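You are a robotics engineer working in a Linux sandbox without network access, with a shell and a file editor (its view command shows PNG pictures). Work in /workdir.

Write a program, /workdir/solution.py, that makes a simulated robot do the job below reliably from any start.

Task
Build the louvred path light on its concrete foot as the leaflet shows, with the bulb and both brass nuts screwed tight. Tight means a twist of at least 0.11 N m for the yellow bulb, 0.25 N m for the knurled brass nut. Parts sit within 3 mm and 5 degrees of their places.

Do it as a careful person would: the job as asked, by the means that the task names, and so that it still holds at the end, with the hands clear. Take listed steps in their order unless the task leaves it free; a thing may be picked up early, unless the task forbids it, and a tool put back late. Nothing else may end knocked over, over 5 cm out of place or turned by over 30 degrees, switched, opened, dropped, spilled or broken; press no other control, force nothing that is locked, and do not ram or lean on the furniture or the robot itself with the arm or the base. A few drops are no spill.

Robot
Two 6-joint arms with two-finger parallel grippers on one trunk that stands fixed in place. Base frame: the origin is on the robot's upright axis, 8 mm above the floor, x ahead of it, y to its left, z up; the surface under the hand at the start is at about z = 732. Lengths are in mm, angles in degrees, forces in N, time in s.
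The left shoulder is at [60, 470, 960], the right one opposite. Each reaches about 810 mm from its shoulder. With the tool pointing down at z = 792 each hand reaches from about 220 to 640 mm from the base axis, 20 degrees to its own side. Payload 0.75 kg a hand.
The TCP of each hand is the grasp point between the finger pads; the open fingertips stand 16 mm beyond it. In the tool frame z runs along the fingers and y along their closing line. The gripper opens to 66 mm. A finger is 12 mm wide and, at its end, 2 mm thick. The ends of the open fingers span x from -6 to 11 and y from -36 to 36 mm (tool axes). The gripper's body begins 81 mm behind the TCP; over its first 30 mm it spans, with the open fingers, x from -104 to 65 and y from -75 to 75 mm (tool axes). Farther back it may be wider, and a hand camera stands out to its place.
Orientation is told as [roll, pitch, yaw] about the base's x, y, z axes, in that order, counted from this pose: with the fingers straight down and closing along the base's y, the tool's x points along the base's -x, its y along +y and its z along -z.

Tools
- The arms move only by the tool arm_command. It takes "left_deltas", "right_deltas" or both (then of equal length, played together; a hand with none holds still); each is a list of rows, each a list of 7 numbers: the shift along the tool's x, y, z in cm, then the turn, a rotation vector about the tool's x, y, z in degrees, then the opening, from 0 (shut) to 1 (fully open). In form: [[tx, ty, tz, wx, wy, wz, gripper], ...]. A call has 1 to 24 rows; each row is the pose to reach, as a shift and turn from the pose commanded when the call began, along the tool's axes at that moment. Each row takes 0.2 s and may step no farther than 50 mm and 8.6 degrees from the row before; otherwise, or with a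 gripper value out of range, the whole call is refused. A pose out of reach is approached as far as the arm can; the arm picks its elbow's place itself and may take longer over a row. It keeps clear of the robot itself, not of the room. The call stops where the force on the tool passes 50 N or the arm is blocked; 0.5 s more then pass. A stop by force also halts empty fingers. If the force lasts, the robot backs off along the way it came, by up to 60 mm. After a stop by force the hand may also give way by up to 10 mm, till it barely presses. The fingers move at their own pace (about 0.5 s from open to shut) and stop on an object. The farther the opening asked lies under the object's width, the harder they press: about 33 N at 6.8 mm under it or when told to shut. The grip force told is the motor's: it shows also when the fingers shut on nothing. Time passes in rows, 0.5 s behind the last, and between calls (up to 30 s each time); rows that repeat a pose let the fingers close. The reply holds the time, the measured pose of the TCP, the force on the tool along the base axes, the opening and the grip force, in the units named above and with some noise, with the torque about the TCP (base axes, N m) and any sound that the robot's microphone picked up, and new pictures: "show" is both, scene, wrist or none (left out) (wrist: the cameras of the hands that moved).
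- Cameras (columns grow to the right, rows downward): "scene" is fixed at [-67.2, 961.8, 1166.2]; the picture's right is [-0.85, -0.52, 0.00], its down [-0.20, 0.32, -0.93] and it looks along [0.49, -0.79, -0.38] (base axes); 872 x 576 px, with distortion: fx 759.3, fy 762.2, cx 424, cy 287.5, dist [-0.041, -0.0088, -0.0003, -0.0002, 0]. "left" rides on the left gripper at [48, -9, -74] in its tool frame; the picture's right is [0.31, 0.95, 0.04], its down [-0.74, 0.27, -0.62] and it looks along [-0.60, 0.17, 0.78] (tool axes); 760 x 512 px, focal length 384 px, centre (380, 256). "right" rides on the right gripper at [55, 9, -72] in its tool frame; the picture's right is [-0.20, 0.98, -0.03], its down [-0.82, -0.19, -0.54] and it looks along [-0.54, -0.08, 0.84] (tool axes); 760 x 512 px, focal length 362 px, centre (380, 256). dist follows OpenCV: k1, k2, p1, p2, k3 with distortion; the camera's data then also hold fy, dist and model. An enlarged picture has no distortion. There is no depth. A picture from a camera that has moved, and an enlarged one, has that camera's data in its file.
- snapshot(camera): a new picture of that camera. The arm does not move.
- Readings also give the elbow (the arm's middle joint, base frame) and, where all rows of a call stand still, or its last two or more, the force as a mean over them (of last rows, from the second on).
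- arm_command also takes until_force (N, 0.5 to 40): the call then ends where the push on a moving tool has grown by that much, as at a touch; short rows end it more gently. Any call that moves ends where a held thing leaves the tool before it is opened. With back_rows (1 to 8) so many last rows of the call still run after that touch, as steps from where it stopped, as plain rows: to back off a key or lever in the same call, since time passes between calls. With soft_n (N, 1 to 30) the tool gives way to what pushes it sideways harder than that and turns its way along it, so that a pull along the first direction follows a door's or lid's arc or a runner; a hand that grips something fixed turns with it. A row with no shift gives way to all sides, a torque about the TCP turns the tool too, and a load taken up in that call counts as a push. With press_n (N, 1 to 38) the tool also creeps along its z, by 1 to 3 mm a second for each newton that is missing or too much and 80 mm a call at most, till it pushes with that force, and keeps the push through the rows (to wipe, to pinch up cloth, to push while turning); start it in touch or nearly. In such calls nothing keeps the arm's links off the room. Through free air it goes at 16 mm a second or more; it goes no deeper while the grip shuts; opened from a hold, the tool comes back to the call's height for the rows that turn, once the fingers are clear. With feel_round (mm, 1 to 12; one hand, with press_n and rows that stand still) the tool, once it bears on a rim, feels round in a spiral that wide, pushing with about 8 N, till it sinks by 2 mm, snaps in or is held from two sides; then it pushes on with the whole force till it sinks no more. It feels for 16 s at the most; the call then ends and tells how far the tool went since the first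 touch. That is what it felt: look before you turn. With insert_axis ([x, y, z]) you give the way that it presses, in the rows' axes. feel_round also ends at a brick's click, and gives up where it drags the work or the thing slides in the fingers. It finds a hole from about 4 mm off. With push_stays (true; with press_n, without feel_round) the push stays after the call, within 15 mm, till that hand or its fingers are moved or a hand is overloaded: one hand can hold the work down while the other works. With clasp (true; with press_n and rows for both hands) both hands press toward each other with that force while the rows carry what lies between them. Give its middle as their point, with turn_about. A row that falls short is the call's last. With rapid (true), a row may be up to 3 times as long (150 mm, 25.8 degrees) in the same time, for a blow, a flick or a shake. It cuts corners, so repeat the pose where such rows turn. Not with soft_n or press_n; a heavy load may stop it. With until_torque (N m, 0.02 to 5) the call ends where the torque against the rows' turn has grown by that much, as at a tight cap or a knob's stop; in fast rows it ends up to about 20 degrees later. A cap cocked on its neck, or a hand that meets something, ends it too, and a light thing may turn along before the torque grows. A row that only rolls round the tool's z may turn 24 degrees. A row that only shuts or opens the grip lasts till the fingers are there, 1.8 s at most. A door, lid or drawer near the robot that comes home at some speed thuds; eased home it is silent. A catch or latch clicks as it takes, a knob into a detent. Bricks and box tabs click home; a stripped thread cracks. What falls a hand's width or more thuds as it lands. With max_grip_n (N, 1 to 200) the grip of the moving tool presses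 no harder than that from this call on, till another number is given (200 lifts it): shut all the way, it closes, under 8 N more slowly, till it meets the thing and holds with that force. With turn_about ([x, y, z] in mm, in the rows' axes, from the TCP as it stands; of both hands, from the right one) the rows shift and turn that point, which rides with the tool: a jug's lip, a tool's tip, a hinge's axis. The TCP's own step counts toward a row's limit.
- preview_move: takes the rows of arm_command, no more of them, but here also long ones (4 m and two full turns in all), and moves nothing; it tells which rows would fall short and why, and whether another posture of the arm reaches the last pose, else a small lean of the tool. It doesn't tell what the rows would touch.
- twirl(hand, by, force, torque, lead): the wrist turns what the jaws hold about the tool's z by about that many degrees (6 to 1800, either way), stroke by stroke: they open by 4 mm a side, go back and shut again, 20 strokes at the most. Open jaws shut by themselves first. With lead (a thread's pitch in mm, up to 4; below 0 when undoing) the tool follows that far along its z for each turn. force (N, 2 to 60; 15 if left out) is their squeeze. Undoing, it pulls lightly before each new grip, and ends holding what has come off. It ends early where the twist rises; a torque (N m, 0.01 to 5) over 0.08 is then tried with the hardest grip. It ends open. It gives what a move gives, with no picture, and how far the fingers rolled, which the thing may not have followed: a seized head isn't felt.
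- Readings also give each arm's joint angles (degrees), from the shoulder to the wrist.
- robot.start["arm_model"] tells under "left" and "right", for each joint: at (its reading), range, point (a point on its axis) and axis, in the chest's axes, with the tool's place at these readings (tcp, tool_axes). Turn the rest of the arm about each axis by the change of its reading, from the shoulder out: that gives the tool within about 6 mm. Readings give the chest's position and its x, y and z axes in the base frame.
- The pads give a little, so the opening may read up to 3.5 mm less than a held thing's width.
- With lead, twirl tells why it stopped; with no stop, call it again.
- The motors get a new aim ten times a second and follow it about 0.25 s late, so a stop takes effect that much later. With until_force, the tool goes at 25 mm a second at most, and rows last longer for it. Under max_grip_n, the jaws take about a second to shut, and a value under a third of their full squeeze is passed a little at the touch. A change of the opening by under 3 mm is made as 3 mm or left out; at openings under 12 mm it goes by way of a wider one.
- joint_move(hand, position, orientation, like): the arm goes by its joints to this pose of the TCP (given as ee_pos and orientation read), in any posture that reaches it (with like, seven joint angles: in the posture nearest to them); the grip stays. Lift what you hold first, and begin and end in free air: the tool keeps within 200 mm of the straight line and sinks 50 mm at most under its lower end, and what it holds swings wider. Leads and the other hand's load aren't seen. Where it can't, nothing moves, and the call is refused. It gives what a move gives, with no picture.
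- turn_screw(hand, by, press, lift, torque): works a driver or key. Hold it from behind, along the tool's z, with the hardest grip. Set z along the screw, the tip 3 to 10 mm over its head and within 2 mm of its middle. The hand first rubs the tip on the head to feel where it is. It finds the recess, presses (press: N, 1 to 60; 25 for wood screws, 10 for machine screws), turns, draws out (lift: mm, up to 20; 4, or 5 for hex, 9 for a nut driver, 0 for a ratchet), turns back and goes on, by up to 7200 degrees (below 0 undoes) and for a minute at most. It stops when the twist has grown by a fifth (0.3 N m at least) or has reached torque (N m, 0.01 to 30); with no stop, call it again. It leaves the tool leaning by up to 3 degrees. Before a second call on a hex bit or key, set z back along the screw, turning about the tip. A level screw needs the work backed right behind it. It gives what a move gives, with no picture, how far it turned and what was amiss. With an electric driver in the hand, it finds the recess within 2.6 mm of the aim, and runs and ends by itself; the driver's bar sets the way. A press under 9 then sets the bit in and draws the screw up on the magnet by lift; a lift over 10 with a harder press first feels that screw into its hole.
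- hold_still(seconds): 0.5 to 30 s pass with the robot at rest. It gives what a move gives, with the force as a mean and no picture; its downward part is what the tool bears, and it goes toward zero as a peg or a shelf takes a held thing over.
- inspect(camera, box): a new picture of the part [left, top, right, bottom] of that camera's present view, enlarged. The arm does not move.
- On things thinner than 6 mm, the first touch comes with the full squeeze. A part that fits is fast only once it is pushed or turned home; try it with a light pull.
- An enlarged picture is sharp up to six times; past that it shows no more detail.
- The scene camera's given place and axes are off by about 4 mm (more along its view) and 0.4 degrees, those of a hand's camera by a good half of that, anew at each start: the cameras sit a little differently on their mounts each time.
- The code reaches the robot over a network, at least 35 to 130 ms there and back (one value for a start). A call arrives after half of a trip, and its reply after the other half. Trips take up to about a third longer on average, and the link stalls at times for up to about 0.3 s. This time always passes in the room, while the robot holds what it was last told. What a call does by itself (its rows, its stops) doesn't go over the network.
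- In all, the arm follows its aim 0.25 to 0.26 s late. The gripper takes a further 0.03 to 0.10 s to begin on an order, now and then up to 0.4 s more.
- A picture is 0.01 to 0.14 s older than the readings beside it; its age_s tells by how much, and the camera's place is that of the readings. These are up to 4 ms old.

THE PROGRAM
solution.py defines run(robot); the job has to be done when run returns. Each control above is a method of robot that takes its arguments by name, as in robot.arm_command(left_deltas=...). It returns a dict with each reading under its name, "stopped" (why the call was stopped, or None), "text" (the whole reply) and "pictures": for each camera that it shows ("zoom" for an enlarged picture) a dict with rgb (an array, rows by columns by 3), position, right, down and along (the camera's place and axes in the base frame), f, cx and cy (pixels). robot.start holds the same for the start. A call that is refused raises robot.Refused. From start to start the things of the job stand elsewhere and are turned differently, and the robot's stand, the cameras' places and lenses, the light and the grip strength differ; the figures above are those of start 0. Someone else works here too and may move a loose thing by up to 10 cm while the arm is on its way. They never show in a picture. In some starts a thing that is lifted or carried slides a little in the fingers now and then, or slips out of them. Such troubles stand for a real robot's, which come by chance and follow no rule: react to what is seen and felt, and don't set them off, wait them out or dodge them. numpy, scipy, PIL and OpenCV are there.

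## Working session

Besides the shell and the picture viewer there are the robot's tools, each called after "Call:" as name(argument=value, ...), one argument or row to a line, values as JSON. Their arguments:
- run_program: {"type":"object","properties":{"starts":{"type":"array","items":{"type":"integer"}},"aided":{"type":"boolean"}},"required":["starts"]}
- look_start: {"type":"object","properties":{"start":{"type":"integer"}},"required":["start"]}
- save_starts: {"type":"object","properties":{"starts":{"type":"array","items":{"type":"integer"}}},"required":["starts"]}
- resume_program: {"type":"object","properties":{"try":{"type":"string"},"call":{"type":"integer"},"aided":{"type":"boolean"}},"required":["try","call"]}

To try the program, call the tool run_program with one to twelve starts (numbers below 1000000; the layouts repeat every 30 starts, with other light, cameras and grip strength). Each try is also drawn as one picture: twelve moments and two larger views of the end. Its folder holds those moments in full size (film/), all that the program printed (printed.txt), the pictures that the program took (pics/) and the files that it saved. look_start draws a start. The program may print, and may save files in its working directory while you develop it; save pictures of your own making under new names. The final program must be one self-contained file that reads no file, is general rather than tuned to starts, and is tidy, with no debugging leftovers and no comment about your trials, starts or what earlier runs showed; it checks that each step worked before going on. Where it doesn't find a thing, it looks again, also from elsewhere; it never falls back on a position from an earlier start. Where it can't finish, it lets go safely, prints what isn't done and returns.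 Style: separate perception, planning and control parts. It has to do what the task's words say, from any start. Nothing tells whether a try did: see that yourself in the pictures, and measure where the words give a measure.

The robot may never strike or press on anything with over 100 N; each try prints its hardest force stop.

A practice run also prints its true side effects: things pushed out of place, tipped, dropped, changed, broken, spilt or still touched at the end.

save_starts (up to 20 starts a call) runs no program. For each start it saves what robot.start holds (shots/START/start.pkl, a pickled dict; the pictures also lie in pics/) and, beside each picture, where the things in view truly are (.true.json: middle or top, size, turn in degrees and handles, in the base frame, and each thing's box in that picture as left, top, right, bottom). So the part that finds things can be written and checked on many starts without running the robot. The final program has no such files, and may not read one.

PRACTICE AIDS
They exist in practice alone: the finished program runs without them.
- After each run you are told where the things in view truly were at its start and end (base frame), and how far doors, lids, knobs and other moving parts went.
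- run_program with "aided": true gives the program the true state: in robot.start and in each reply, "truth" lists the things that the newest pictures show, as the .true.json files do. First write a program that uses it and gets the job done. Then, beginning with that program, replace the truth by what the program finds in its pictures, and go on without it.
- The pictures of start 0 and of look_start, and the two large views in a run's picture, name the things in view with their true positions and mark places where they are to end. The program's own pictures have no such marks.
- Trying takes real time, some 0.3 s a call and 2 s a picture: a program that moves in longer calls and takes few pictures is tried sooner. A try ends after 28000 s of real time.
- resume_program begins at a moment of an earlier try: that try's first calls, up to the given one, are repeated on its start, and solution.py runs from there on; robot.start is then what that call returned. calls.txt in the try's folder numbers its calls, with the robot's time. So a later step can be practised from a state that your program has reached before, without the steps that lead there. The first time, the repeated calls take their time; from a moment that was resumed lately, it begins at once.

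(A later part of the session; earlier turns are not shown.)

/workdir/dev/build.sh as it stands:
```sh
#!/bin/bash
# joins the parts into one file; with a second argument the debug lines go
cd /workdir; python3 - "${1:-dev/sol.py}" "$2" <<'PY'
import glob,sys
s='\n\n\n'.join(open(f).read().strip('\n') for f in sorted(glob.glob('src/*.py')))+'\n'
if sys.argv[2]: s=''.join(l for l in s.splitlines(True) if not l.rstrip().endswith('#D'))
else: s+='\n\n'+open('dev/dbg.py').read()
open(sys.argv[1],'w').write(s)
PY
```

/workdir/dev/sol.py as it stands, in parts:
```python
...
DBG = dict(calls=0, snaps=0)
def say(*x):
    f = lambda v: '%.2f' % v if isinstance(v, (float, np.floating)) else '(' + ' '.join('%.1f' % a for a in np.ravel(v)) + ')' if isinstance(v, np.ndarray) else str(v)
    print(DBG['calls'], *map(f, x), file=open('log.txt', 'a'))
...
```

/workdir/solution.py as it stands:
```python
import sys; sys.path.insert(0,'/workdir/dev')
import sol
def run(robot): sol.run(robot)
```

```bash
cd /workdir && dev/build.sh dev/final.py final && awk '/^# Perception/{n++} n>=1' dev/final.py | sed -n 1,490p
```

```text
# Perception: pictures and self-calibration
# =====================================================================================


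def told_camera(picture):
    axes = np.column_stack([picture["right"], picture["down"], picture["along"]]).astype(float)
    return make_pose(nearest_rotation(axes), picture["position"])


class View:
    """One picture of a hand's camera, with the arm's readings at that moment."""

    def __init__(self, picture, model, opening):
        self.rgb = np.ascontiguousarray(picture["rgb"], np.uint8)
        self.levels = [cv2.GaussianBlur(self.rgb, (0, 0), 0.5)]
        for _ in range(3):
            self.levels.append(cv2.pyrDown(self.levels[-1]))
        self.edge_fields = {}
        self.told_focal = float(picture["f"])
        self.centre = np.array([picture["cx"], picture["cy"]], float) - 0.5
        self.model, self.opening = model, opening
        self.readings = solve_joints(model.hand, told_camera(picture) @ inverse(model.bracket))
        self.refresh()
        self.mask_fingers()

    def refresh(self):
        self.pose = self.model.camera(self.readings)
        self.tool = self.pose @ inverse(self.model.mount())
        self.eye = self.pose[:3, 3]
        self.focal = self.told_focal * (1 + self.model.errors[-1])

    def project(self, points):
        local = (points - self.eye) @ self.pose[:3, :3]
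        return self.centre + self.focal * local[..., :2] / np.maximum(local[..., 2:], 1e-3)

    def slope(self, points):
        """How the points' pixels move, per mm along the base's axes."""
        return np.stack([self.project(points + 0.01 * d) - self.project(points) for d in np.eye(3)], -1) / 0.01

    def rays(self, pixels):
        flat = (pixels - self.centre) / self.focal
        return unit(flat @ self.pose[:3, :2].T + self.pose[:3, 2])

    def shows(self, pixels):
        """Which pixels lie in the picture and not on the fingers."""
        rows, cols = self.clear.shape
        u, v = np.moveaxis(np.rint(np.clip(pixels, -9, 9999)).astype(int), -1, 0)
        inside = (u >= 2) & (u < cols - 2) & (v >= 2) & (v < rows - 2)
        return inside & self.clear[np.clip(v, 0, rows - 1), np.clip(u, 0, cols - 1)]

    def colours(self, pixels, level=0):
        flat = (pixels / 2 ** level).astype(np.float32).reshape(len(pixels), -1, 2)
        values = cv2.remap(self.levels[level], flat, None, cv2.INTER_LINEAR, borderMode=cv2.BORDER_REPLICATE)
        return values.reshape(pixels.shape[:-1] + (3,)).astype(np.float32)

    def edge_field(self, level):
        """The edges as complex numbers: the size tells how clear one is, the angle is twice its direction."""
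        if level not in self.edge_fields:
            image = np.sqrt(self.levels[level].astype(np.float32) + 5)
            slopes = cv2.Sobel(image, -1, 1, 0) + 1j * cv2.Sobel(image, -1, 0, 1)
            edges = (slopes ** 2).sum(2) / ((np.abs(slopes) ** 2).sum(2) + 2.5 ** 2)
            self.edge_fields[level] = (edges * self.clear[::2 ** level, ::2 ** level]).astype(np.complex64)
        return self.edge_fields[level]

    def mask_fingers(self):
        self.clear = np.ones(self.rgb.shape[:2], bool)
        self.leave_out(*(apply(self.tool, (piece + [0, self.opening / 2, 0]) * [1, side, 1])
                         for side, piece in itertools.product((-1, 1), FINGER_PIECES)))

    def leave_out(self, *bodies):
        """Disregards what some convex bodies cover; each is given by points."""
        mask = np.ones(self.rgb.shape[:2], np.uint8)
        for points in bodies:
            cv2.fillConvexPoly(mask, cv2.convexHull(np.clip(self.project(points), -3e4, 3e4).astype(np.int32)), 0)
        self.clear &= cv2.erode(mask, None, iterations=int(self.focal / 130)) > 0


def find_features(view):
    sift = cv2.SIFT_create(2500, contrastThreshold=0.012, edgeThreshold=10, enable_precise_upscale=True)
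    mask = cv2.erode(view.clear.astype(np.uint8), np.ones((25, 25), np.uint8))
    points, marks = sift.detectAndCompute(cv2.cvtColor(view.rgb, cv2.COLOR_RGB2GRAY), mask)
    if marks is None or len(marks) < 2:
        return np.zeros((2, 2)), np.zeros((2, 128), np.float32)
    return np.array([p.pt for p in points]), np.sqrt(marks / np.maximum(marks.sum(1, keepdims=True), 1))


def match_features(view_a, features_a, view_b, features_b, slack):
    """Pairs of like features whose rays meet within the slack (radians)."""
    base = view_b.eye - view_a.eye
    planes = unit(np.cross(view_a.rays(features_a[0]), base)).astype(np.float32)
    likeness = features_a[1] @ features_b[1].T
    likeness[np.abs(planes @ view_b.rays(features_b[0]).T.astype(np.float32)) > slack] = 0
    index = np.arange(len(likeness))
    best, back = likeness.argmax(1), likeness.argmax(0)
    first = likeness[index, best]
    likeness[index, best] = 0
    good = (back[best] == index) & (first > 0.9) & (1 - first < 0.6 * (1 - likeness.max(1)))
    return np.column_stack([index, best])[good]


def link_tracks(views, features, slack):
    """Rows of (view, point, u, v) for features that several views share."""
    groups = {}
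    for i, j in itertools.combinations(range(len(views)), 2):
        for a, b in match_features(views[i], features[i], views[j], features[j], slack):
            keys = [(i, *np.round(features[i][0][a], 2)), (j, *np.round(features[j][0][b], 2))]
            one, other = (groups.setdefault(key, {key[0]: key}) for key in keys)
            if one is not other and not one.keys() & other.keys():
                one.update(other)
                groups.update((key, one) for key in other.values())
    tracks = {id(group): group for group in groups.values() if len(group) >= 2}
    return np.array([(key[0], n, key[1], key[2]) for n, track in enumerate(tracks.values())
                     for key in track.values()])


def triangulate(views, tracks, slack):
    """Keeps the tracks whose rays meet well; returns them with their points."""
    cam, point = tracks[:, 0].astype(int), tracks[:, 1].astype(int)
    eyes = np.array([view.eye for view in views])[cam]
    rays = np.zeros_like(eyes)
    for i, view in enumerate(views):
        rays[cam == i] = view.rays(tracks[cam == i, 2:])
    across = np.eye(3) - rays[:, :, None] * rays[:, None]
    count = np.bincount(point)
    lhs, rhs = np.tile(1e-9 * np.eye(3), (len(count), 1, 1)), np.zeros((len(count), 3, 1))
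    np.add.at(lhs, point, across)
    np.add.at(rhs, point, across @ eyes[:, :, None])
    points = np.linalg.solve(lhs, rhs)[..., 0]
    astray = np.bincount(point, np.radians(angle_between(points[point] - eyes, rays)) > slack)
    keep = (astray == 0) & (np.linalg.eigvalsh(lhs)[:, 0] > 0.012)
    keep &= (points[:, 2] > -100) & (points[:, 2] < 1030)
    tracks = tracks[keep[point]]
    tracks[:, 1] = (np.cumsum(keep) - 1)[tracks[:, 1].astype(int)]
    return tracks, points[keep]


@dataclass
class Bundle:
    """Sightings of points: rows of (view, point, u, v), each with a 2 x 2 weight."""
    tracks: np.ndarray
    weights: np.ndarray
    points: np.ndarray
    level: bool = False  # the points share one height


def normal_equations(views, bundle, scale):
    """Least-squares system for the arms' errors and a common height, with the points eliminated."""
    size = len(ArmModel.SPREAD)
    cam, point = bundle.tracks[:, 0].astype(int), bundle.tracks[:, 1].astype(int)
    by_error, by_point = np.zeros((len(cam), 2, 2 * size + 2)), np.zeros((len(cam), 2, 3))
    for i, view in enumerate(views):
        rows, model = cam == i, view.model
        seen = bundle.points[point[rows]]
        pixels, slope = view.project(seen), view.slope(seen)
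        moves = [apply(view.pose @ inverse(model.camera(view.readings, model.errors + 1e-3 * d)), seen) - seen
                 for d in np.eye(size)]
        block = slope @ np.stack(moves, -1) / 1e-3
        block[..., -1] = pixels - view.centre
        first = size * HANDS.index(model.hand)
        by_point[rows], by_error[rows, :, first:first + size] = slope, block
        by_error[rows, :, -1] = pixels - bundle.tracks[rows, 2:]
    if bundle.level:
        by_error[..., -2], by_point[..., 2] = by_point[..., 2], 0
    a, b = bundle.weights @ by_error, bundle.weights @ by_point
    miss = norm(a[..., -1])
    trust = (1 / (1 + (miss / scale) ** 2))[:, None, None]
    a, b = a * trust, b * trust
    own = np.tile(1e-5 * np.eye(3), (len(bundle.points), 1, 1))
    mixed = np.zeros((len(bundle.points), 3, a.shape[-1]))
    np.add.at(own, point, b.transpose(0, 2, 1) @ b)
    np.add.at(mixed, point, b.transpose(0, 2, 1) @ a)
    follow = np.linalg.solve(own, mixed)
    return np.tensordot(a, a, ((0, 1), (0, 1))) - np.tensordot(mixed, follow, ((0, 1), (0, 1))), follow, miss


def adjust_bundles(models, views, bundles, scale):
    """One step of fitting the arms' errors and the points; returns the first bundle's misses."""
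    systems = [normal_equations(views, bundle, scale) for bundle in bundles]
    total = sum(system[0] for system in systems)
    prior = np.r_[np.tile(ArmModel.SPREAD, 2), 50] ** -2.0
    surprise = np.concatenate([models[hand].errors - models[hand].expected for hand in HANDS] + [[0]])
    step = -np.linalg.solve(total[:-1, :-1] + np.diag(prior), total[:-1, -1] + prior * surprise)
    for bundle, (_, follow, _) in zip(bundles, systems):
        bundle.points += UP * step[-1] * bundle.level - np.clip(follow @ np.r_[step, 1], -100, 100)
    for hand, change in zip(HANDS, np.split(step[:-1], 2)):
        models[hand].errors += change
    for view in views:
        view.refresh()
    return systems[0][2]


class Chart:
    """A level grid over the table; its rows run along the base's x."""

    CORNER = np.array([170.0, -488.0])
    EXTENT = np.array([624, 1200])

    def __init__(self, step):
        self.step = step
        self.shape = tuple(int(n) for n in self.EXTENT // step)

    def points(self, height):
        cells = np.moveaxis(np.indices(self.shape), 0, -1)
        return np.dstack([self.place(cells), np.broadcast_to(height, self.shape)])

    def place(self, cells):
        return self.CORNER + self.step * np.asarray(cells)

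    def warp(self, view, image, height):
        """An image of the view as it falls on the chart at that height; zero where it is not seen."""
        lens = np.array([[view.focal, 0, view.centre[0]], [0, view.focal, view.centre[1]], [0, 0, 1]])
        sheet = np.column_stack([[0, self.step, 0], [self.step, 0, 0], np.r_[self.CORNER, height] - view.eye])
        homography = lens @ view.pose[:3, :3].T @ sheet
        flat = cv2.warpPerspective(image, homography, self.shape[::-1],
                                   flags=cv2.INTER_LINEAR | cv2.WARP_INVERSE_MAP)
        rows, cols = np.ogrid[:self.shape[0], :self.shape[1]]
        across = (sheet[0, 1] * rows + sheet[0, 2]) ** 2 + (sheet[1, 0] * cols + sheet[1, 2]) ** 2
        depth = homography[2, 0] * cols + homography[2, 1] * rows + homography[2, 2]
        flat[(depth < 1) | (across > (1.6 * sheet[2, 2]) ** 2)] = 0
        return flat


def blur(image, sigma):
    return cv2.GaussianBlur(image, (0, 0), sigma)


def grain_layers(views, chart, height):
    """Each view's fine light and dark pattern on the chart; zero where it is not seen."""
    layers = []
    for view in views:
        light = np.log(cv2.cvtColor(view.rgb, cv2.COLOR_RGB2GRAY).astype(np.float32) + 10) * view.clear
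        flat = chart.warp(view, light, height)
        whole = cv2.erode((flat > 1).astype(np.uint8), None, iterations=int(8 / chart.step))
        layers.append((blur(flat, 1.2 / chart.step) - blur(flat, 3.0 / chart.step)) * whole)
    return np.array(layers)


def rough_board_height(views):
    """The height at which the views agree best about the wood's grain."""
    def likeness(height):
        layers = np.clip(grain_layers(views, Chart(2), height), -0.02, 0.02)
        return (layers.sum(0) ** 2).sum() / (layers ** 2).sum()
    return max(np.arange(724.0, 786.0, 3.0), key=likeness)


def board_bundle(views, height, cell=24):
    """Sightings of patches of the board's surface, each weighted by what its pattern can tell."""
    chart = Chart(1)
    layers = grain_layers(views, chart, height)
    mean = layers.sum(0) / np.maximum((layers != 0).sum(0), 1)
    for _ in range(2):
        total, trust = sum(np.array([layer, layer != 0]) / (blur((layer - mean) ** 2, 4) + 2e-5) for layer in layers)
        mean = total / np.maximum(trust, 1)

    def patches(image):
        return image.reshape(-1, cell, chart.shape[1] // cell, cell).swapaxes(1, 2).reshape(-1, cell * cell)

    pattern = patches(mean)
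    slopes = np.stack([patches(g) for g in np.gradient(mean)], 1).astype(float)
    structure = slopes @ slopes.transpose(0, 2, 1) + 1e-9 * np.eye(2)
    strength, directions = np.linalg.eigh(structure)
    points = chart.points(height)[::cell, ::cell].reshape(-1, 3) + np.r_[cell - 1, cell - 1, 0] / 2
    tracks, weights = [], []
    for i, (view, layer) in enumerate(zip(views, layers)):
        seen = patches(layer)
        rows = np.flatnonzero(((seen != 0).mean(1) > 0.98) & ((unit(seen) * unit(pattern)).sum(1) > 0.8))
        rest = unit(seen[rows]) * norm(pattern[rows])[:, None] - pattern[rows]
        offset = -np.linalg.solve(structure[rows], slopes[rows] @ rest[..., None])[..., 0]
        spread = np.sqrt(60 * rest.var(1)[:, None] / strength[rows] + 0.15 ** 2)
        found = points[rows] + np.pad(offset, ((0, 0), (0, 1)))
        tracks.append(np.column_stack([np.full(len(rows), i), rows, view.project(found)]))
        weights.append(directions[rows].transpose(0, 2, 1) / spread[..., None]
                       @ np.linalg.inv(view.slope(found)[..., :2]))
    return Bundle(np.vstack(tracks), np.vstack(weights), points, level=True)


def locate_camera(model, views):
    """Finds how a camera sits on its bracket from where it sees the fingers' straight edges."""
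    prior = np.array([2, 2, 4, 0.1, 0.1, 0.2]) ** -2.0
    for reach in (7, 7, 5, 3, 2, 1, 0.6):
        lhs, rhs = np.diag(prior), -prior * model.errors[10:16]
        for view, side, edge in itertools.product(views, (-1, 1), FINGER_EDGES):
            ends = apply(view.tool, (edge + [0, view.opening / 2, 0]) * [1, side, 1])
            points = np.linspace(*ends, 20)
            across = unit(np.cross(ends[1] - ends[0], points - view.eye))
            offset, clarity, _ = find_edges(view, points, across, reach)
            levers = np.radians(np.cross(points - view.eye, across))
            slopes = -np.hstack([across @ view.pose[:3, :3], levers @ view.pose[:3, :3]])
            inside = (np.abs(view.project(points) - view.centre) < view.centre - 10).all(1)
            weighted = slopes.T * clarity * inside / (reach ** 2 + 9 * offset ** 2)
            lhs, rhs = lhs + weighted @ slopes, rhs + weighted @ offset
        model.errors[10:16] += np.linalg.solve(lhs, rhs)
        for view in views:
            view.refresh()
    model.expected = model.errors.copy()
    for view in views:
        view.mask_fingers()


def calibrate(models, views):
    """Finds the arms' errors from the survey; returns the board's height and points of the room."""
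    for model in models.values():
        locate_camera(model, [view for view in views if view.model is model])
    features = [find_features(view) for view in views]
    for slack, scales in ((0.2, np.geomspace(90, 4, 14)), (0.03, np.geomspace(12, 2, 6)), (0.006, (3, 2, 2))):
        tracks, points = triangulate(views, link_tracks(views, features, slack), slack)
        room = Bundle(tracks, np.tile(1.5 * np.eye(2), (len(tracks), 1, 1)), points)
        for scale in scales:
            adjust_bundles(models, views, [room], scale)
    height = rough_board_height(views)
    for scale in (6, 4, 3, 2, 2, 2):
        board = board_bundle(views, height)
        for _ in range(2):
            miss = adjust_bundles(models, views, [room, board], scale)
        height = board.points[0, 2]
    return height, room.points[np.bincount(room.tracks[:, 1].astype(int), miss < 1.5) >= 3]


# =====================================================================================
# Perception: fitting a part's outline to the pictures
# =====================================================================================


def contour_of(part, eye):
    """The lines that an eye sees of a part and its riders, as in Shape.contour, in the base frame."""
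    found = []
    for member in part.members:
        points, across, telltales = member.shape.contour(member.local(eye))
        found.append((apply(member.pose, points * member.scale), across @ member.pose[:3, :3].T,
                      telltales | (member.shape in (TUBE, NUT))))
    return [np.concatenate(column) for column in zip(*found)]


def visible_contour(part, view, others=()):
    points, across, telltales = contour_of(part, view.eye)
    keep = np.flatnonzero(view.shows(view.project(points)))
    for body in (*part.members, *others):
        keep = keep[~body.hides(points[keep], view.eye)]
    return points[keep], across[keep], telltales[keep]


def visible_share(part, view, others):
    points = contour_of(part, view.eye)[0]
    return len(visible_contour(part, view, others)[0]) / max((~part.hides(points, view.eye)).sum(), 1)


def find_edges(view, points, across, reach):
    """For each point, the edge near it: how far across (mm), how clear (0 to 1), and the mm of a pixel."""
    pixels = view.project(points)
    along = unit(view.project(points + 0.1 * unit(np.cross(across, points - view.eye))) - pixels)
    normal = along[:, ::-1] * [1, -1]
    density = ((view.project(points + 0.1 * across) - pixels) * normal).sum(1) / 0.1
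    step = max(reach * np.abs(density).mean() / 8, 0.4)
    level = int(np.clip(np.log2(step) + 0.5, 0, 3))
    offsets = np.arange(-11, 12)
    grid = (pixels[:, None, None] + step * offsets[:, None, None] * normal[:, None, None]
            + max(step, 1) * np.array([-1.5, 0, 1.5])[:, None] * along[:, None, None])
    colours = view.colours(grid, level).mean(2)
    gap = 1 if step > 0.7 else 2
    ahead, behind = np.roll(colours, -gap, 1), np.roll(colours, gap, 1)
    contrast = (norm(ahead - behind) / np.sqrt(colours.mean((1, 2)) + 5)[:, None])[:, 2:-2]
    left, middle, right = contrast[:, :-2], contrast[:, 1:-1], contrast[:, 2:]
    clarity = np.where((middle > left) & (middle >= right), middle ** 2 / (middle ** 2 + 1.5 ** 2), 0)
    clarity *= (middle / np.maximum(middle.max(1, keepdims=True), 1e-6)) ** 0.3
    pick = np.arange(len(points)), (clarity * np.exp(-0.5 * (offsets[3:-3] / 6) ** 2)).argmax(1)
    fraction = 0.5 * (right - left)[pick] / np.maximum((2 * middle - left - right)[pick], 1e-6)
    return (pick[1] - 8 + np.clip(fraction, -1, 1)) * step / density, clarity[pick], 1 / np.abs(density)


def sightings(part, views, reach, others=()):
    """The part's contour in all views, with the edges found near it."""
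    found = [(np.zeros((0, 3)), np.zeros((0, 3)), np.zeros(0, bool), *np.zeros((3, 0)))]
    for view in views:
        points, across, telltales = visible_contour(part, view, others)
        if len(points):
            found.append((points, across, telltales, *find_edges(view, points, across, reach)))
    return [np.concatenate(column) for column in zip(*found)]


def support(part, views, others=(), slack=0.5, telltales_only=False):
    """The share of the part's contour that the pictures bear out."""
    _, _, telltales, offset, clarity, pixel = sightings(part, views, 3 * slack, others)
    counted = telltales | (not telltales_only)
    closeness = np.exp(-0.5 * offset ** 2 / (slack ** 2 + (0.5 * pixel) ** 2))
    return (clarity * closeness)[counted].sum() / (counted.sum() + 10)


def scan(part, views, motions, grain, others=()):
    """For each motion of the part, how well its contour then runs along edges; chance edges cancel out."""
    total, count = np.zeros(len(motions)), 10
    for view in views:
        points, across, _ = visible_contour(part, view, others)
        points, across = (array[::len(array) // 140 + 1] for array in (points, across))
        if len(points) == 0:
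            continue
        along = unit(view.project(points + 0.1 * unit(np.cross(across, points - view.eye))) - view.project(points))
        wanted = (-(along[:, 0] + 1j * along[:, 1]) ** 2).astype(np.complex64).view(np.float32)
        level = int(np.clip(np.log2(grain * view.focal / norm(view.eye - part.centre) / 1.6), 0, 3))
        lens = np.array([[view.focal, 0, view.centre[0], 0], [0, view.focal, view.centre[1], 0], [0, 0, 2 ** level, 0]])
        cameras = (lens @ inverse(view.pose) @ motions).astype(np.float32)
        edges = view.edge_field(level)[..., None].view(np.float32)
        for chunk in np.array_split(np.arange(len(motions)), len(motions) // 2000 + 1):
            u, v, depth = cameras[chunk].swapaxes(0, 1) @ np.vstack([points.T, np.ones(len(points))]).astype(np.float32)
            total[chunk] += cv2.remap(edges, u / depth, v / depth, cv2.INTER_LINEAR).reshape(len(chunk), -1) @ wanted
        count += len(points)
    return total / count


def agreement(part, views, others=()):
    return scan(part, views, np.eye(4)[None], 1.0, others)[0]


def best_shift(trials, views, reach, step, others=()):
    """The trial that fits best when each is shifted sideways within the reach, there."""
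    motions = shift(lattice(*[np.arange(-reach, reach + 0.1, step)] * 2, [0]))
    scores = np.array([scan(trial, views, motions, step, others) for trial in trials])
    which, motion = np.unravel_index(scores.argmax(), scores.shape)
    return trials[which].at(motions[motion] @ trials[which].pose)


def fit_outline(part, views, reaches, others=(), spread=(20, 20, 20, 20, 20, 20, 1e-5), axes=np.eye(3)):
    """The part, moved onto its edges. The spread tells how far it may shift, turn (in those axes) and grow."""
    moved, prior = np.zeros(7), np.asarray(spread, float) ** -2.0
    for reach in reaches:
        points, across, _, offset, clarity, pixel = sightings(part, views, reach, others)
        arms = points - part.centre
        slopes = np.column_stack([across @ axes, np.radians(np.cross(arms, across)) @ axes, (arms * across).sum(1)])
        step = np.zeros(7)
        for slack in np.array([1, 0.6, 0.4, 0.25]) * reach:
            miss = (offset - slopes @ step) / np.hypot(slack, 0.7 * pixel)
            weighted = slopes.T * clarity / (1 + miss ** 2) ** 2 / (slack ** 2 + 0.3 + 4 * pixel ** 2)
            step = np.linalg.solve(weighted @ slopes + np.diag(prior), weighted @ offset - prior * moved)
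        moved += step
        frame = make_pose(axes, part.centre)
        sink = shift(-UP * step[6] * part.scale * part.shape.height / 2)
        pose = frame @ twist(step[:6]) @ inverse(frame) @ part.pose @ sink
        part = replace(part, pose=pose, scale=part.scale * (1 + step[6]))
    return part


def swivelled(bulb, axis):
    """The bulb, turned about its globe."""
    globe = pose_along(axis, bulb.point(GLOBE_HEIGHT), bulb.pose[:3, 0])
    return bulb.at(globe @ shift(-UP * bulb.scale * GLOBE_HEIGHT))


def find_neck(bulb, views, others=()):
    """The bulb with its neck where the globe is not yellow."""
    globe, around = bulb.point(GLOBE_HEIGHT), sphere(1200)
    points, bare = globe + bulb.scale * GLOBE_RADIUS * around, np.zeros(len(around))
    for view in views:
        pixels = view.project(points)
        shown = (around @ unit(view.eye - globe) > 0.4) & view.shows(pixels)
        for other in others:
            shown &= ~other.hides(points, view.eye)
        bare += shown * np.where(yellowness(*np.log(view.colours(pixels) + 8).T) > 0.25, -1, 1)
    return swivelled(bulb, around[((around @ around.T < -0.65) @ bare + 2 * around @ bulb.axis).argmax()])


def find_spin(part, views, others=()):
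    """The part, turned to where its telltales are seen."""
    if part.shape is BULB:
        axes, hints = sphere(600), np.array([part.axis, find_neck(part, views, others).axis])
        turned = [swivelled(part, axis) for axis in axes[(axes @ hints.T).max(1) > 0.8]]
    else:
        reach = 180 if sum(rider.shape in (TUBE, NUT) for rider in part.riders) % 2 else 90
        turned = [part.at(part.pose @ turn("z", angle)) for angle in np.arange(-reach, reach, 3)]
    return max(turned, key=lambda trial: support(trial, views, others, slack=1.0, telltales_only=True))


def track(part, views, others, spread, axes=np.eye(3)):
    """The part as close views show it, searched for from near to far, and how well they bear it out."""
    def fitted(start, reach):
        reaches = [r for r in (8, 5, 3, 2, 1.3, 1, 0.6, 0.6) if r <= reach]
        return fit_outline(start, views, reaches, others, (*spread, 1e-5), axes)

    best = (0.0, part)
    for rank, (search, reach) in enumerate([(0, 1.3), (0, 3), (0, 8), (2.5 * spread[0], 2)]):
        trial = fitted(best_shift([part], views, search, 1.0, others) if search else part, reach)
        best = max(best, (support(trial, views, others) + 0.01 * (2 - rank), trial), key=lambda option: option[0])
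        if best[0] > 0.72:
            break
    backing, seen = best
    told = support(seen, views, others, telltales_only=True)
    if told < (0.6 if part.shape is BULB else 0.3 * part.shape.has_twins):
        turned = fitted(find_spin(seen, views, others), 3)
        rival = support(turned, views, others)
        if rival > backing + max(told + 0.15 - support(turned, views, others, telltales_only=True), -0.03):
            return turned, rival
    return seen, backing
```

```bash
cd /workdir && dev/build.sh solution.py final && grep -c "#D\|DBG\|say(" solution.py; awk 'length>120' solution.py | wc -l; python3 -c "import solution; print(solution.run)"; cp solution.py /tmp/final_061.py; wc -l solution.py; df -h /workdir | tail -1
```

```text
0
0
<function run at 0x7f689b9379c0>
2630 solution.py
/dev/vda        252G   21G   61G  26% /
```

Call:
run_program(
  starts=[20,21,22,23,24],
)

```text
start 20: the program ran to its end; ended at 2375 s after 2010 calls; force stops 0; side effects: none; picture: runs/061_start20/film.png
truly, at the start (base frame, mm): concrete lamp foot middle [566.0, -57.0, 816.0], turned 21.0 degrees; tinted lamp jar middle [488.0, 104.0, 789.0], turned 176.0 degrees; white spacer tube middle [281.0, -52.0, 746.0], turned -59.0 degrees; white spacer tube middle [292.0, -285.0, 758.0], turned 29.0 degrees; green louvre ring middle [412.0, 298.0, 752.0], turned 87.0 degrees; white spacer tube middle [337.0, -367.0, 739.0], turned 167.0 degrees; white spacer tube middle [351.0, 3.0, 758.0], turned 30.0 degrees; green louvre ring middle [588.0, 259.0, 752.0], turned -133.0 degrees; white spacer tube middle [377.0, -338.0, 758.0], turned 18.0 degrees; white spacer tube middle [252.0, -241.0, 758.0], turned 173.0 degrees; black lamp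 hood middle [485.0, -235.0, 767.0], turned -148.0 degrees; yellow bulb middle [432.0, 147.0, 758.0], turned 41.0 degrees; knurled brass nut middle [312.0, -111.0, 751.0], turned -6.0 degrees; knurled brass nut middle [372.0, -276.0, 751.0], turned 180.0 degrees; path light board middle [459.0, -16.0, 744.0], turned -104.0 degrees; red work t-shirt middle [722.0, -411.0, 775.0], its own corners (two of the hem, then the upper outer ends) [[737.0, -318.0, 735.0], [737.0, -426.0, 733.0], [617.0, -301.0, 744.0], [797.0, -359.0, 733.0]], the middle of its top edge [663.0, -510.0, 736.0], 12% lying open
truly, at the end (base frame, mm): concrete lamp foot middle [455.0, 162.0, 816.0], turned -56.0 degrees; green louvre ring middle [455.0, 162.0, 806.0], turned 124.0 degrees; green louvre ring middle [455.0, 162.0, 839.0], turned -56.0 degrees; white spacer tube middle [429.0, 199.0, 830.0], turned 69.0 degrees; black lamp hood middle [454.0, 162.0, 886.0], turned -56.0 degrees; knurled brass nut middle [430.0, 200.0, 888.0], turned 38.0 degrees; knurled brass nut middle [480.0, 125.0, 888.0], turned -142.0 degrees; black lamp holder middle [709.0, 533.0, 761.0], turned -79.0 degrees; red work t-shirt middle [722.0, -411.0, 775.0], its own corners (two of the hem, then the upper outer ends) [[737.0, -318.0, 735.0], [737.0, -426.0, 733.0], [617.0, -301.0, 744.0], [797.0, -359.0, 733.0]], the middle of its top edge [663.0, -510.0, 736.0], 12% lying open; black lamp holder middle [722.0, 463.0, 761.0], turned -79.0 degrees
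The path light is built; the bulb and both nuts are tight.

start 21: the program ran to its end; ended at 1400 s after 1291 calls; force stops 0; side effects: none; picture: runs/061_start21/film.png
truly, at the start (base frame, mm): concrete lamp foot middle [480.0, 69.0, 825.0], turned 0.0 degrees; tinted lamp jar middle [622.0, 207.0, 798.0], turned 113.0 degrees; white spacer tube middle [302.0, -131.0, 767.0], turned -101.0 degrees; white spacer tube middle [431.0, 234.0, 767.0], turned -157.0 degrees; green louvre ring middle [416.0, 450.0, 761.0], turned 115.0 degrees; white spacer tube middle [412.0, -50.0, 767.0], turned -58.0 degrees; white spacer tube middle [373.0, -95.0, 767.0], turned -116.0 degrees; green louvre ring middle [604.0, 387.0, 761.0], turned 40.0 degrees; white spacer tube middle [346.0, 27.0, 767.0], turned 68.0 degrees; white spacer tube middle [332.0, 75.0, 767.0], turned 48.0 degrees; black lamp hood middle [532.0, -118.0, 776.0], turned -94.0 degrees; yellow bulb middle [547.0, 170.0, 767.0], turned -154.0 degrees; knurled brass nut middle [332.0, -106.0, 760.0], turned -16.0 degrees; knurled brass nut middle [402.0, -204.0, 760.0], turned 73.0 degrees; path light board middle [467.0, 98.0, 753.0], turned -96.0 degrees
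truly, at the end (base frame, mm): concrete lamp foot middle [409.0, 141.0, 825.0], turned -5.0 degrees; tinted lamp jar middle [409.0, 141.0, 837.0], turned 130.0 degrees; green louvre ring middle [408.0, 140.0, 815.0], turned -4.0 degrees; green louvre ring middle [408.0, 140.0, 848.0], turned -4.0 degrees; black lamp hood middle [408.0, 140.0, 895.0], turned 175.0 degrees; yellow bulb middle [409.0, 141.0, 829.0], turned 68.0 degrees; knurled brass nut middle [364.0, 144.0, 897.0], turned 159.0 degrees; knurled brass nut middle [454.0, 137.0, 897.0], turned -66.0 degrees; black lamp holder middle [698.0, 554.0, 770.0], turned -50.0 degrees
The path light is built; the bulb and both nuts are tight.

start 22: the program ran to its end; ended at 1768 s after 1565 calls; force stops 0; side effects: none; picture: runs/061_start22/film.png
truly, at the start (base frame, mm): concrete lamp foot middle [420.0, 106.0, 815.0], turned -82.0 degrees; tinted lamp jar middle [530.0, 128.0, 789.0], turned 85.0 degrees; white spacer tube middle [595.0, 49.0, 741.0], turned 100.0 degrees; white spacer tube middle [458.0, 189.0, 760.0], turned 8.0 degrees; green louvre ring middle [312.0, 331.0, 754.0], turned 10.0 degrees; white spacer tube middle [303.0, 56.0, 760.0], turned -56.0 degrees; white spacer tube middle [477.0, -220.0, 760.0], turned -155.0 degrees; green louvre ring middle [535.0, 346.0, 754.0], turned -10.0 degrees; white spacer tube middle [303.0, 102.0, 760.0], turned -65.0 degrees; white spacer tube middle [384.0, -257.0, 748.0], turned 68.0 degrees; black lamp hood middle [551.0, -85.0, 768.0], turned 50.0 degrees; yellow bulb middle [284.0, 159.0, 763.0], turned -122.0 degrees; knurled brass nut middle [414.0, -150.0, 753.0], turned -178.0 degrees; knurled brass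 nut middle [416.0, -212.0, 753.0], turned -157.0 degrees; path light board middle [417.0, 91.0, 746.0], turned -84.0 degrees
truly, at the end (base frame, mm): concrete lamp foot middle [367.0, 144.0, 815.0], turned -96.0 degrees; tinted lamp jar middle [368.0, 144.0, 828.0], turned 15.0 degrees; green louvre ring middle [367.0, 143.0, 806.0], turned -95.0 degrees; white spacer tube middle [372.0, 188.0, 829.0], turned -103.0 degrees; green louvre ring middle [368.0, 144.0, 838.0], turned -95.0 degrees; white spacer tube middle [371.0, 187.0, 798.0], turned 163.0 degrees; white spacer tube middle [372.0, 187.0, 861.0], turned -75.0 degrees; black lamp hood middle [366.0, 144.0, 884.0], turned 84.0 degrees; knurled brass nut middle [372.0, 188.0, 886.0], turned -143.0 degrees; knurled brass nut middle [363.0, 100.0, 886.0], turned -59.0 degrees; black lamp holder middle [484.0, 642.0, 763.0], turned -70.0 degrees; amber bulb middle [561.0, 670.0, 765.0], turned -70.0 degrees; four-hole block middle [508.0, 687.0, 743.0], turned -70.0 degrees; amber bulb middle [537.0, 734.0, 765.0], turned -70.0 degrees
The path light is built; the bulb and both nuts are tight.

start 23: the program ran to its end; ended at 1324 s after 1269 calls; force stops 0; side effects: none; picture: runs/061_start23/film.png
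truly, at the start (base frame, mm): concrete lamp foot middle [529.0, 120.0, 824.0], turned -64.0 degrees; tinted lamp jar middle [366.0, 132.0, 798.0], turned 15.0 degrees; white spacer tube middle [561.0, -239.0, 757.0], turned -5.0 degrees; white spacer tube middle [387.0, 267.0, 769.0], turned -84.0 degrees; green louvre ring middle [378.0, 418.0, 763.0], turned -150.0 degrees; white spacer tube middle [499.0, -26.0, 769.0], turned -173.0 degrees; white spacer tube middle [648.0, 272.0, 750.0], turned 98.0 degrees; green louvre ring middle [605.0, 431.0, 759.0], turned 89.0 degrees; white spacer tube middle [434.0, 237.0, 769.0], turned -111.0 degrees; white spacer tube middle [396.0, -78.0, 769.0], turned 91.0 degrees; black lamp hood middle [639.0, -103.0, 777.0], turned -125.0 degrees; yellow bulb middle [631.0, 120.0, 771.0], turned 39.0 degrees; knurled brass nut middle [388.0, -150.0, 762.0], turned 165.0 degrees; knurled brass nut middle [497.0, -185.0, 762.0], turned 29.0 degrees; path light board middle [498.0, 115.0, 755.0], turned -82.0 degrees
truly, at the end (base frame, mm): concrete lamp foot middle [483.0, 344.0, 824.0], turned -70.0 degrees; tinted lamp jar middle [483.0, 343.0, 837.0], turned 43.0 degrees; white spacer tube middle [497.0, 302.0, 870.0], turned 63.0 degrees; white spacer tube middle [498.0, 302.0, 807.0], turned -116.0 degrees; green louvre ring middle [483.0, 343.0, 815.0], turned -70.0 degrees; white spacer tube middle [499.0, 302.0, 838.0], turned -36.0 degrees; white spacer tube middle [468.0, 385.0, 838.0], turned 118.0 degrees; green louvre ring middle [482.0, 342.0, 847.0], turned 110.0 degrees; black lamp hood middle [482.0, 344.0, 893.0], turned -70.0 degrees; yellow bulb middle [483.0, 344.0, 828.0], turned -52.0 degrees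; knurled brass nut middle [468.0, 385.0, 895.0], turned 36.0 degrees; knurled brass nut middle [498.0, 302.0, 895.0], turned -40.0 degrees; amber bulb middle [607.0, 623.0, 774.0], turned -99.0 degrees; four-hole block middle [570.0, 663.0, 752.0], turned -99.0 degrees; amber bulb middle [619.0, 690.0, 774.0], turned -99.0 degrees
The path light is built; the bulb and both nuts are tight.

start 24: the program ran to its end; ended at 1733 s after 1512 calls; force stops 0; side effects: none; picture: runs/061_start24/film.png
truly, at the start (base frame, mm): concrete lamp foot middle [609.0, -66.0, 820.0], turned -75.0 degrees; tinted lamp jar middle [606.0, 70.0, 795.0], turned 79.0 degrees; white spacer tube middle [332.0, 147.0, 766.0], turned -77.0 degrees; white spacer tube middle [311.0, -122.0, 755.0], turned 157.0 degrees; green louvre ring middle [340.0, 291.0, 760.0], turned 61.0 degrees; white spacer tube middle [352.0, -174.0, 766.0], turned -24.0 degrees; white spacer tube middle [509.0, 187.0, 766.0], turned -26.0 degrees; green louvre ring middle [596.0, 297.0, 760.0], turned 119.0 degrees; white spacer tube middle [490.0, 53.0, 766.0], turned -166.0 degrees; white spacer tube middle [325.0, 117.0, 766.0], turned 145.0 degrees; black lamp hood middle [563.0, -261.0, 774.0], turned 32.0 degrees; yellow bulb middle [310.0, -19.0, 758.0], turned -159.0 degrees; knurled brass nut middle [335.0, -225.0, 759.0], turned 160.0 degrees; knurled brass nut middle [429.0, -222.0, 759.0], turned -106.0 degrees; path light board middle [467.0, 35.0, 752.0], turned -88.0 degrees
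truly, at the end (base frame, mm): concrete lamp foot middle [443.0, 139.0, 820.0], turned -78.0 degrees; white spacer tube middle [434.0, 180.0, 864.0], turned 137.0 degrees; green louvre ring middle [443.0, 140.0, 811.0], turned 101.0 degrees; white spacer tube middle [435.0, 181.0, 803.0], turned 14.0 degrees; green louvre ring middle [443.0, 138.0, 842.0], turned 101.0 degrees; white spacer tube middle [434.0, 181.0, 833.0], turned 65.0 degrees; black lamp hood middle [442.0, 139.0, 886.0], turned 101.0 degrees; knurled brass nut middle [452.0, 98.0, 888.0], turned -84.0 degrees; knurled brass nut middle [434.0, 181.0, 888.0], turned 65.0 degrees; black lamp holder middle [543.0, 571.0, 769.0], turned -115.0 degrees; amber bulb middle [615.0, 538.0, 771.0], turned -115.0 degrees; black lamp holder middle [572.0, 632.0, 769.0], turned -115.0 degrees; four-hole block middle [591.0, 586.0, 750.0], turned -115.0 degrees; amber bulb middle [643.0, 599.0, 771.0], turned -115.0 degrees
The path light is built; the bulb and both nuts are tight.
```

View /workdir/runs/061_start20/film.png

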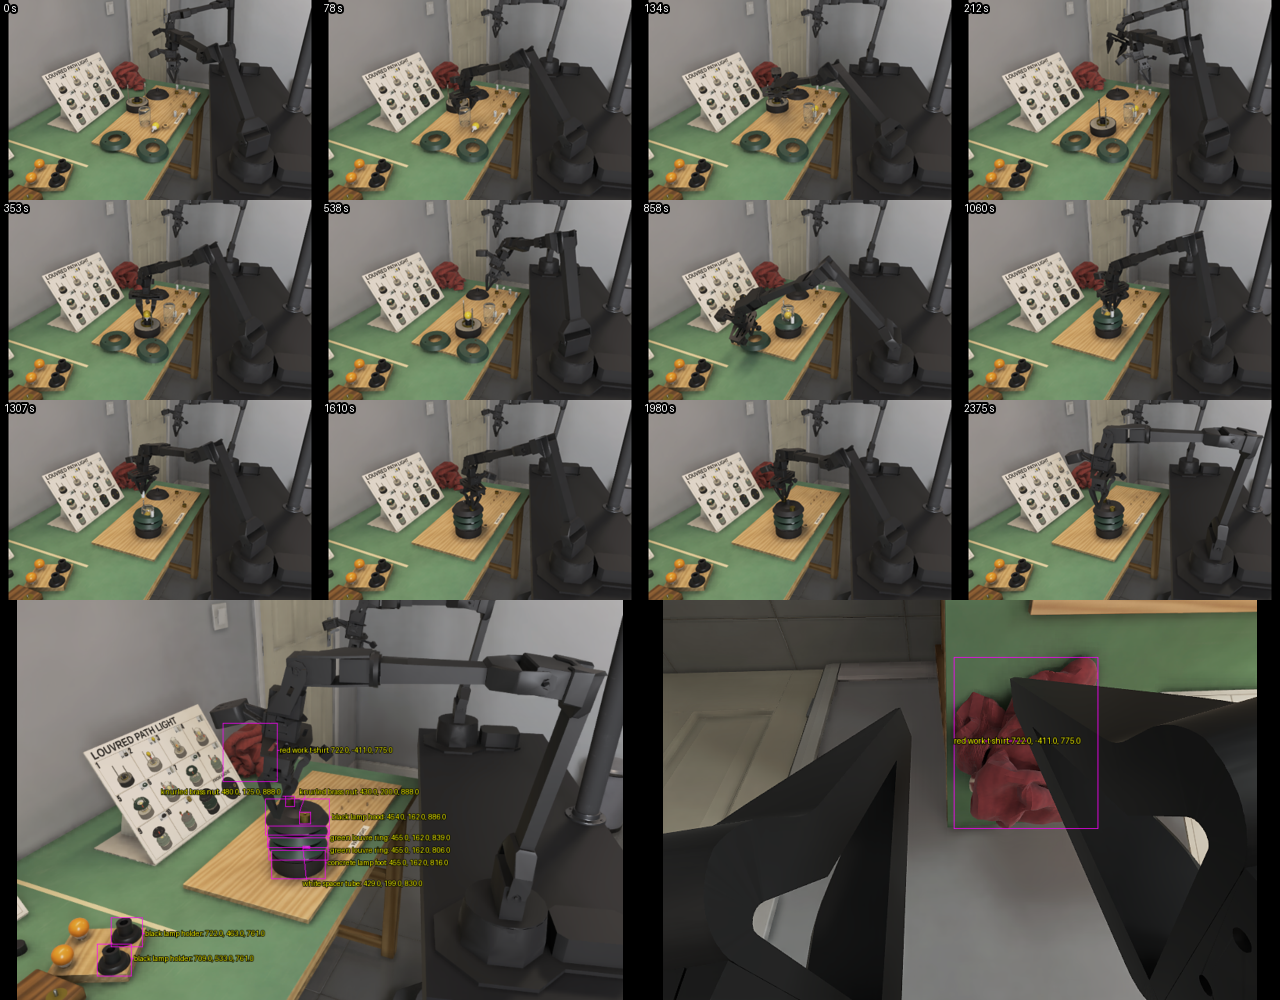

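```bash
cd /workdir; ls runs/061_start20 runs/061_start20/film; ls runs/061_start20/pics | wc -l; sed -n '1,3p;20,24p;300,303p' runs/061_start20/calls.txt | cut -c1-260; ls runs/061_start20/pics | sed -n '100,106p'
```

```text
runs/061_start20:
calls.txt
film
film.png
pics
printed.txt
solution.py

runs/061_start20/film:
00_0s.png
01_78s.png
02_134s.png
03_212s.png
04_353s.png
05_538s.png
06_858s.png
07_1060s.png
08_1307s.png
09_1610s.png
10_1980s.png
11_2375s.png
896
1 2.4 s joint_move
2 4.5 s joint_move
3 5.8 s arm_command
20 74.7 s arm_command
21 74.8 s inspect
22 76.1 s arm_command
23 77.2 s arm_command
24 78.0 s arm_command
300 427.6 s arm_command
301 428.5 s arm_command
302 429.3 s arm_command
303 430.4 s arm_command
1016_zoom.png
1028_zoom.json
1028_zoom.png
1030_zoom.json
1030_zoom.png
1043_zoom.json
1043_zoom.png
```

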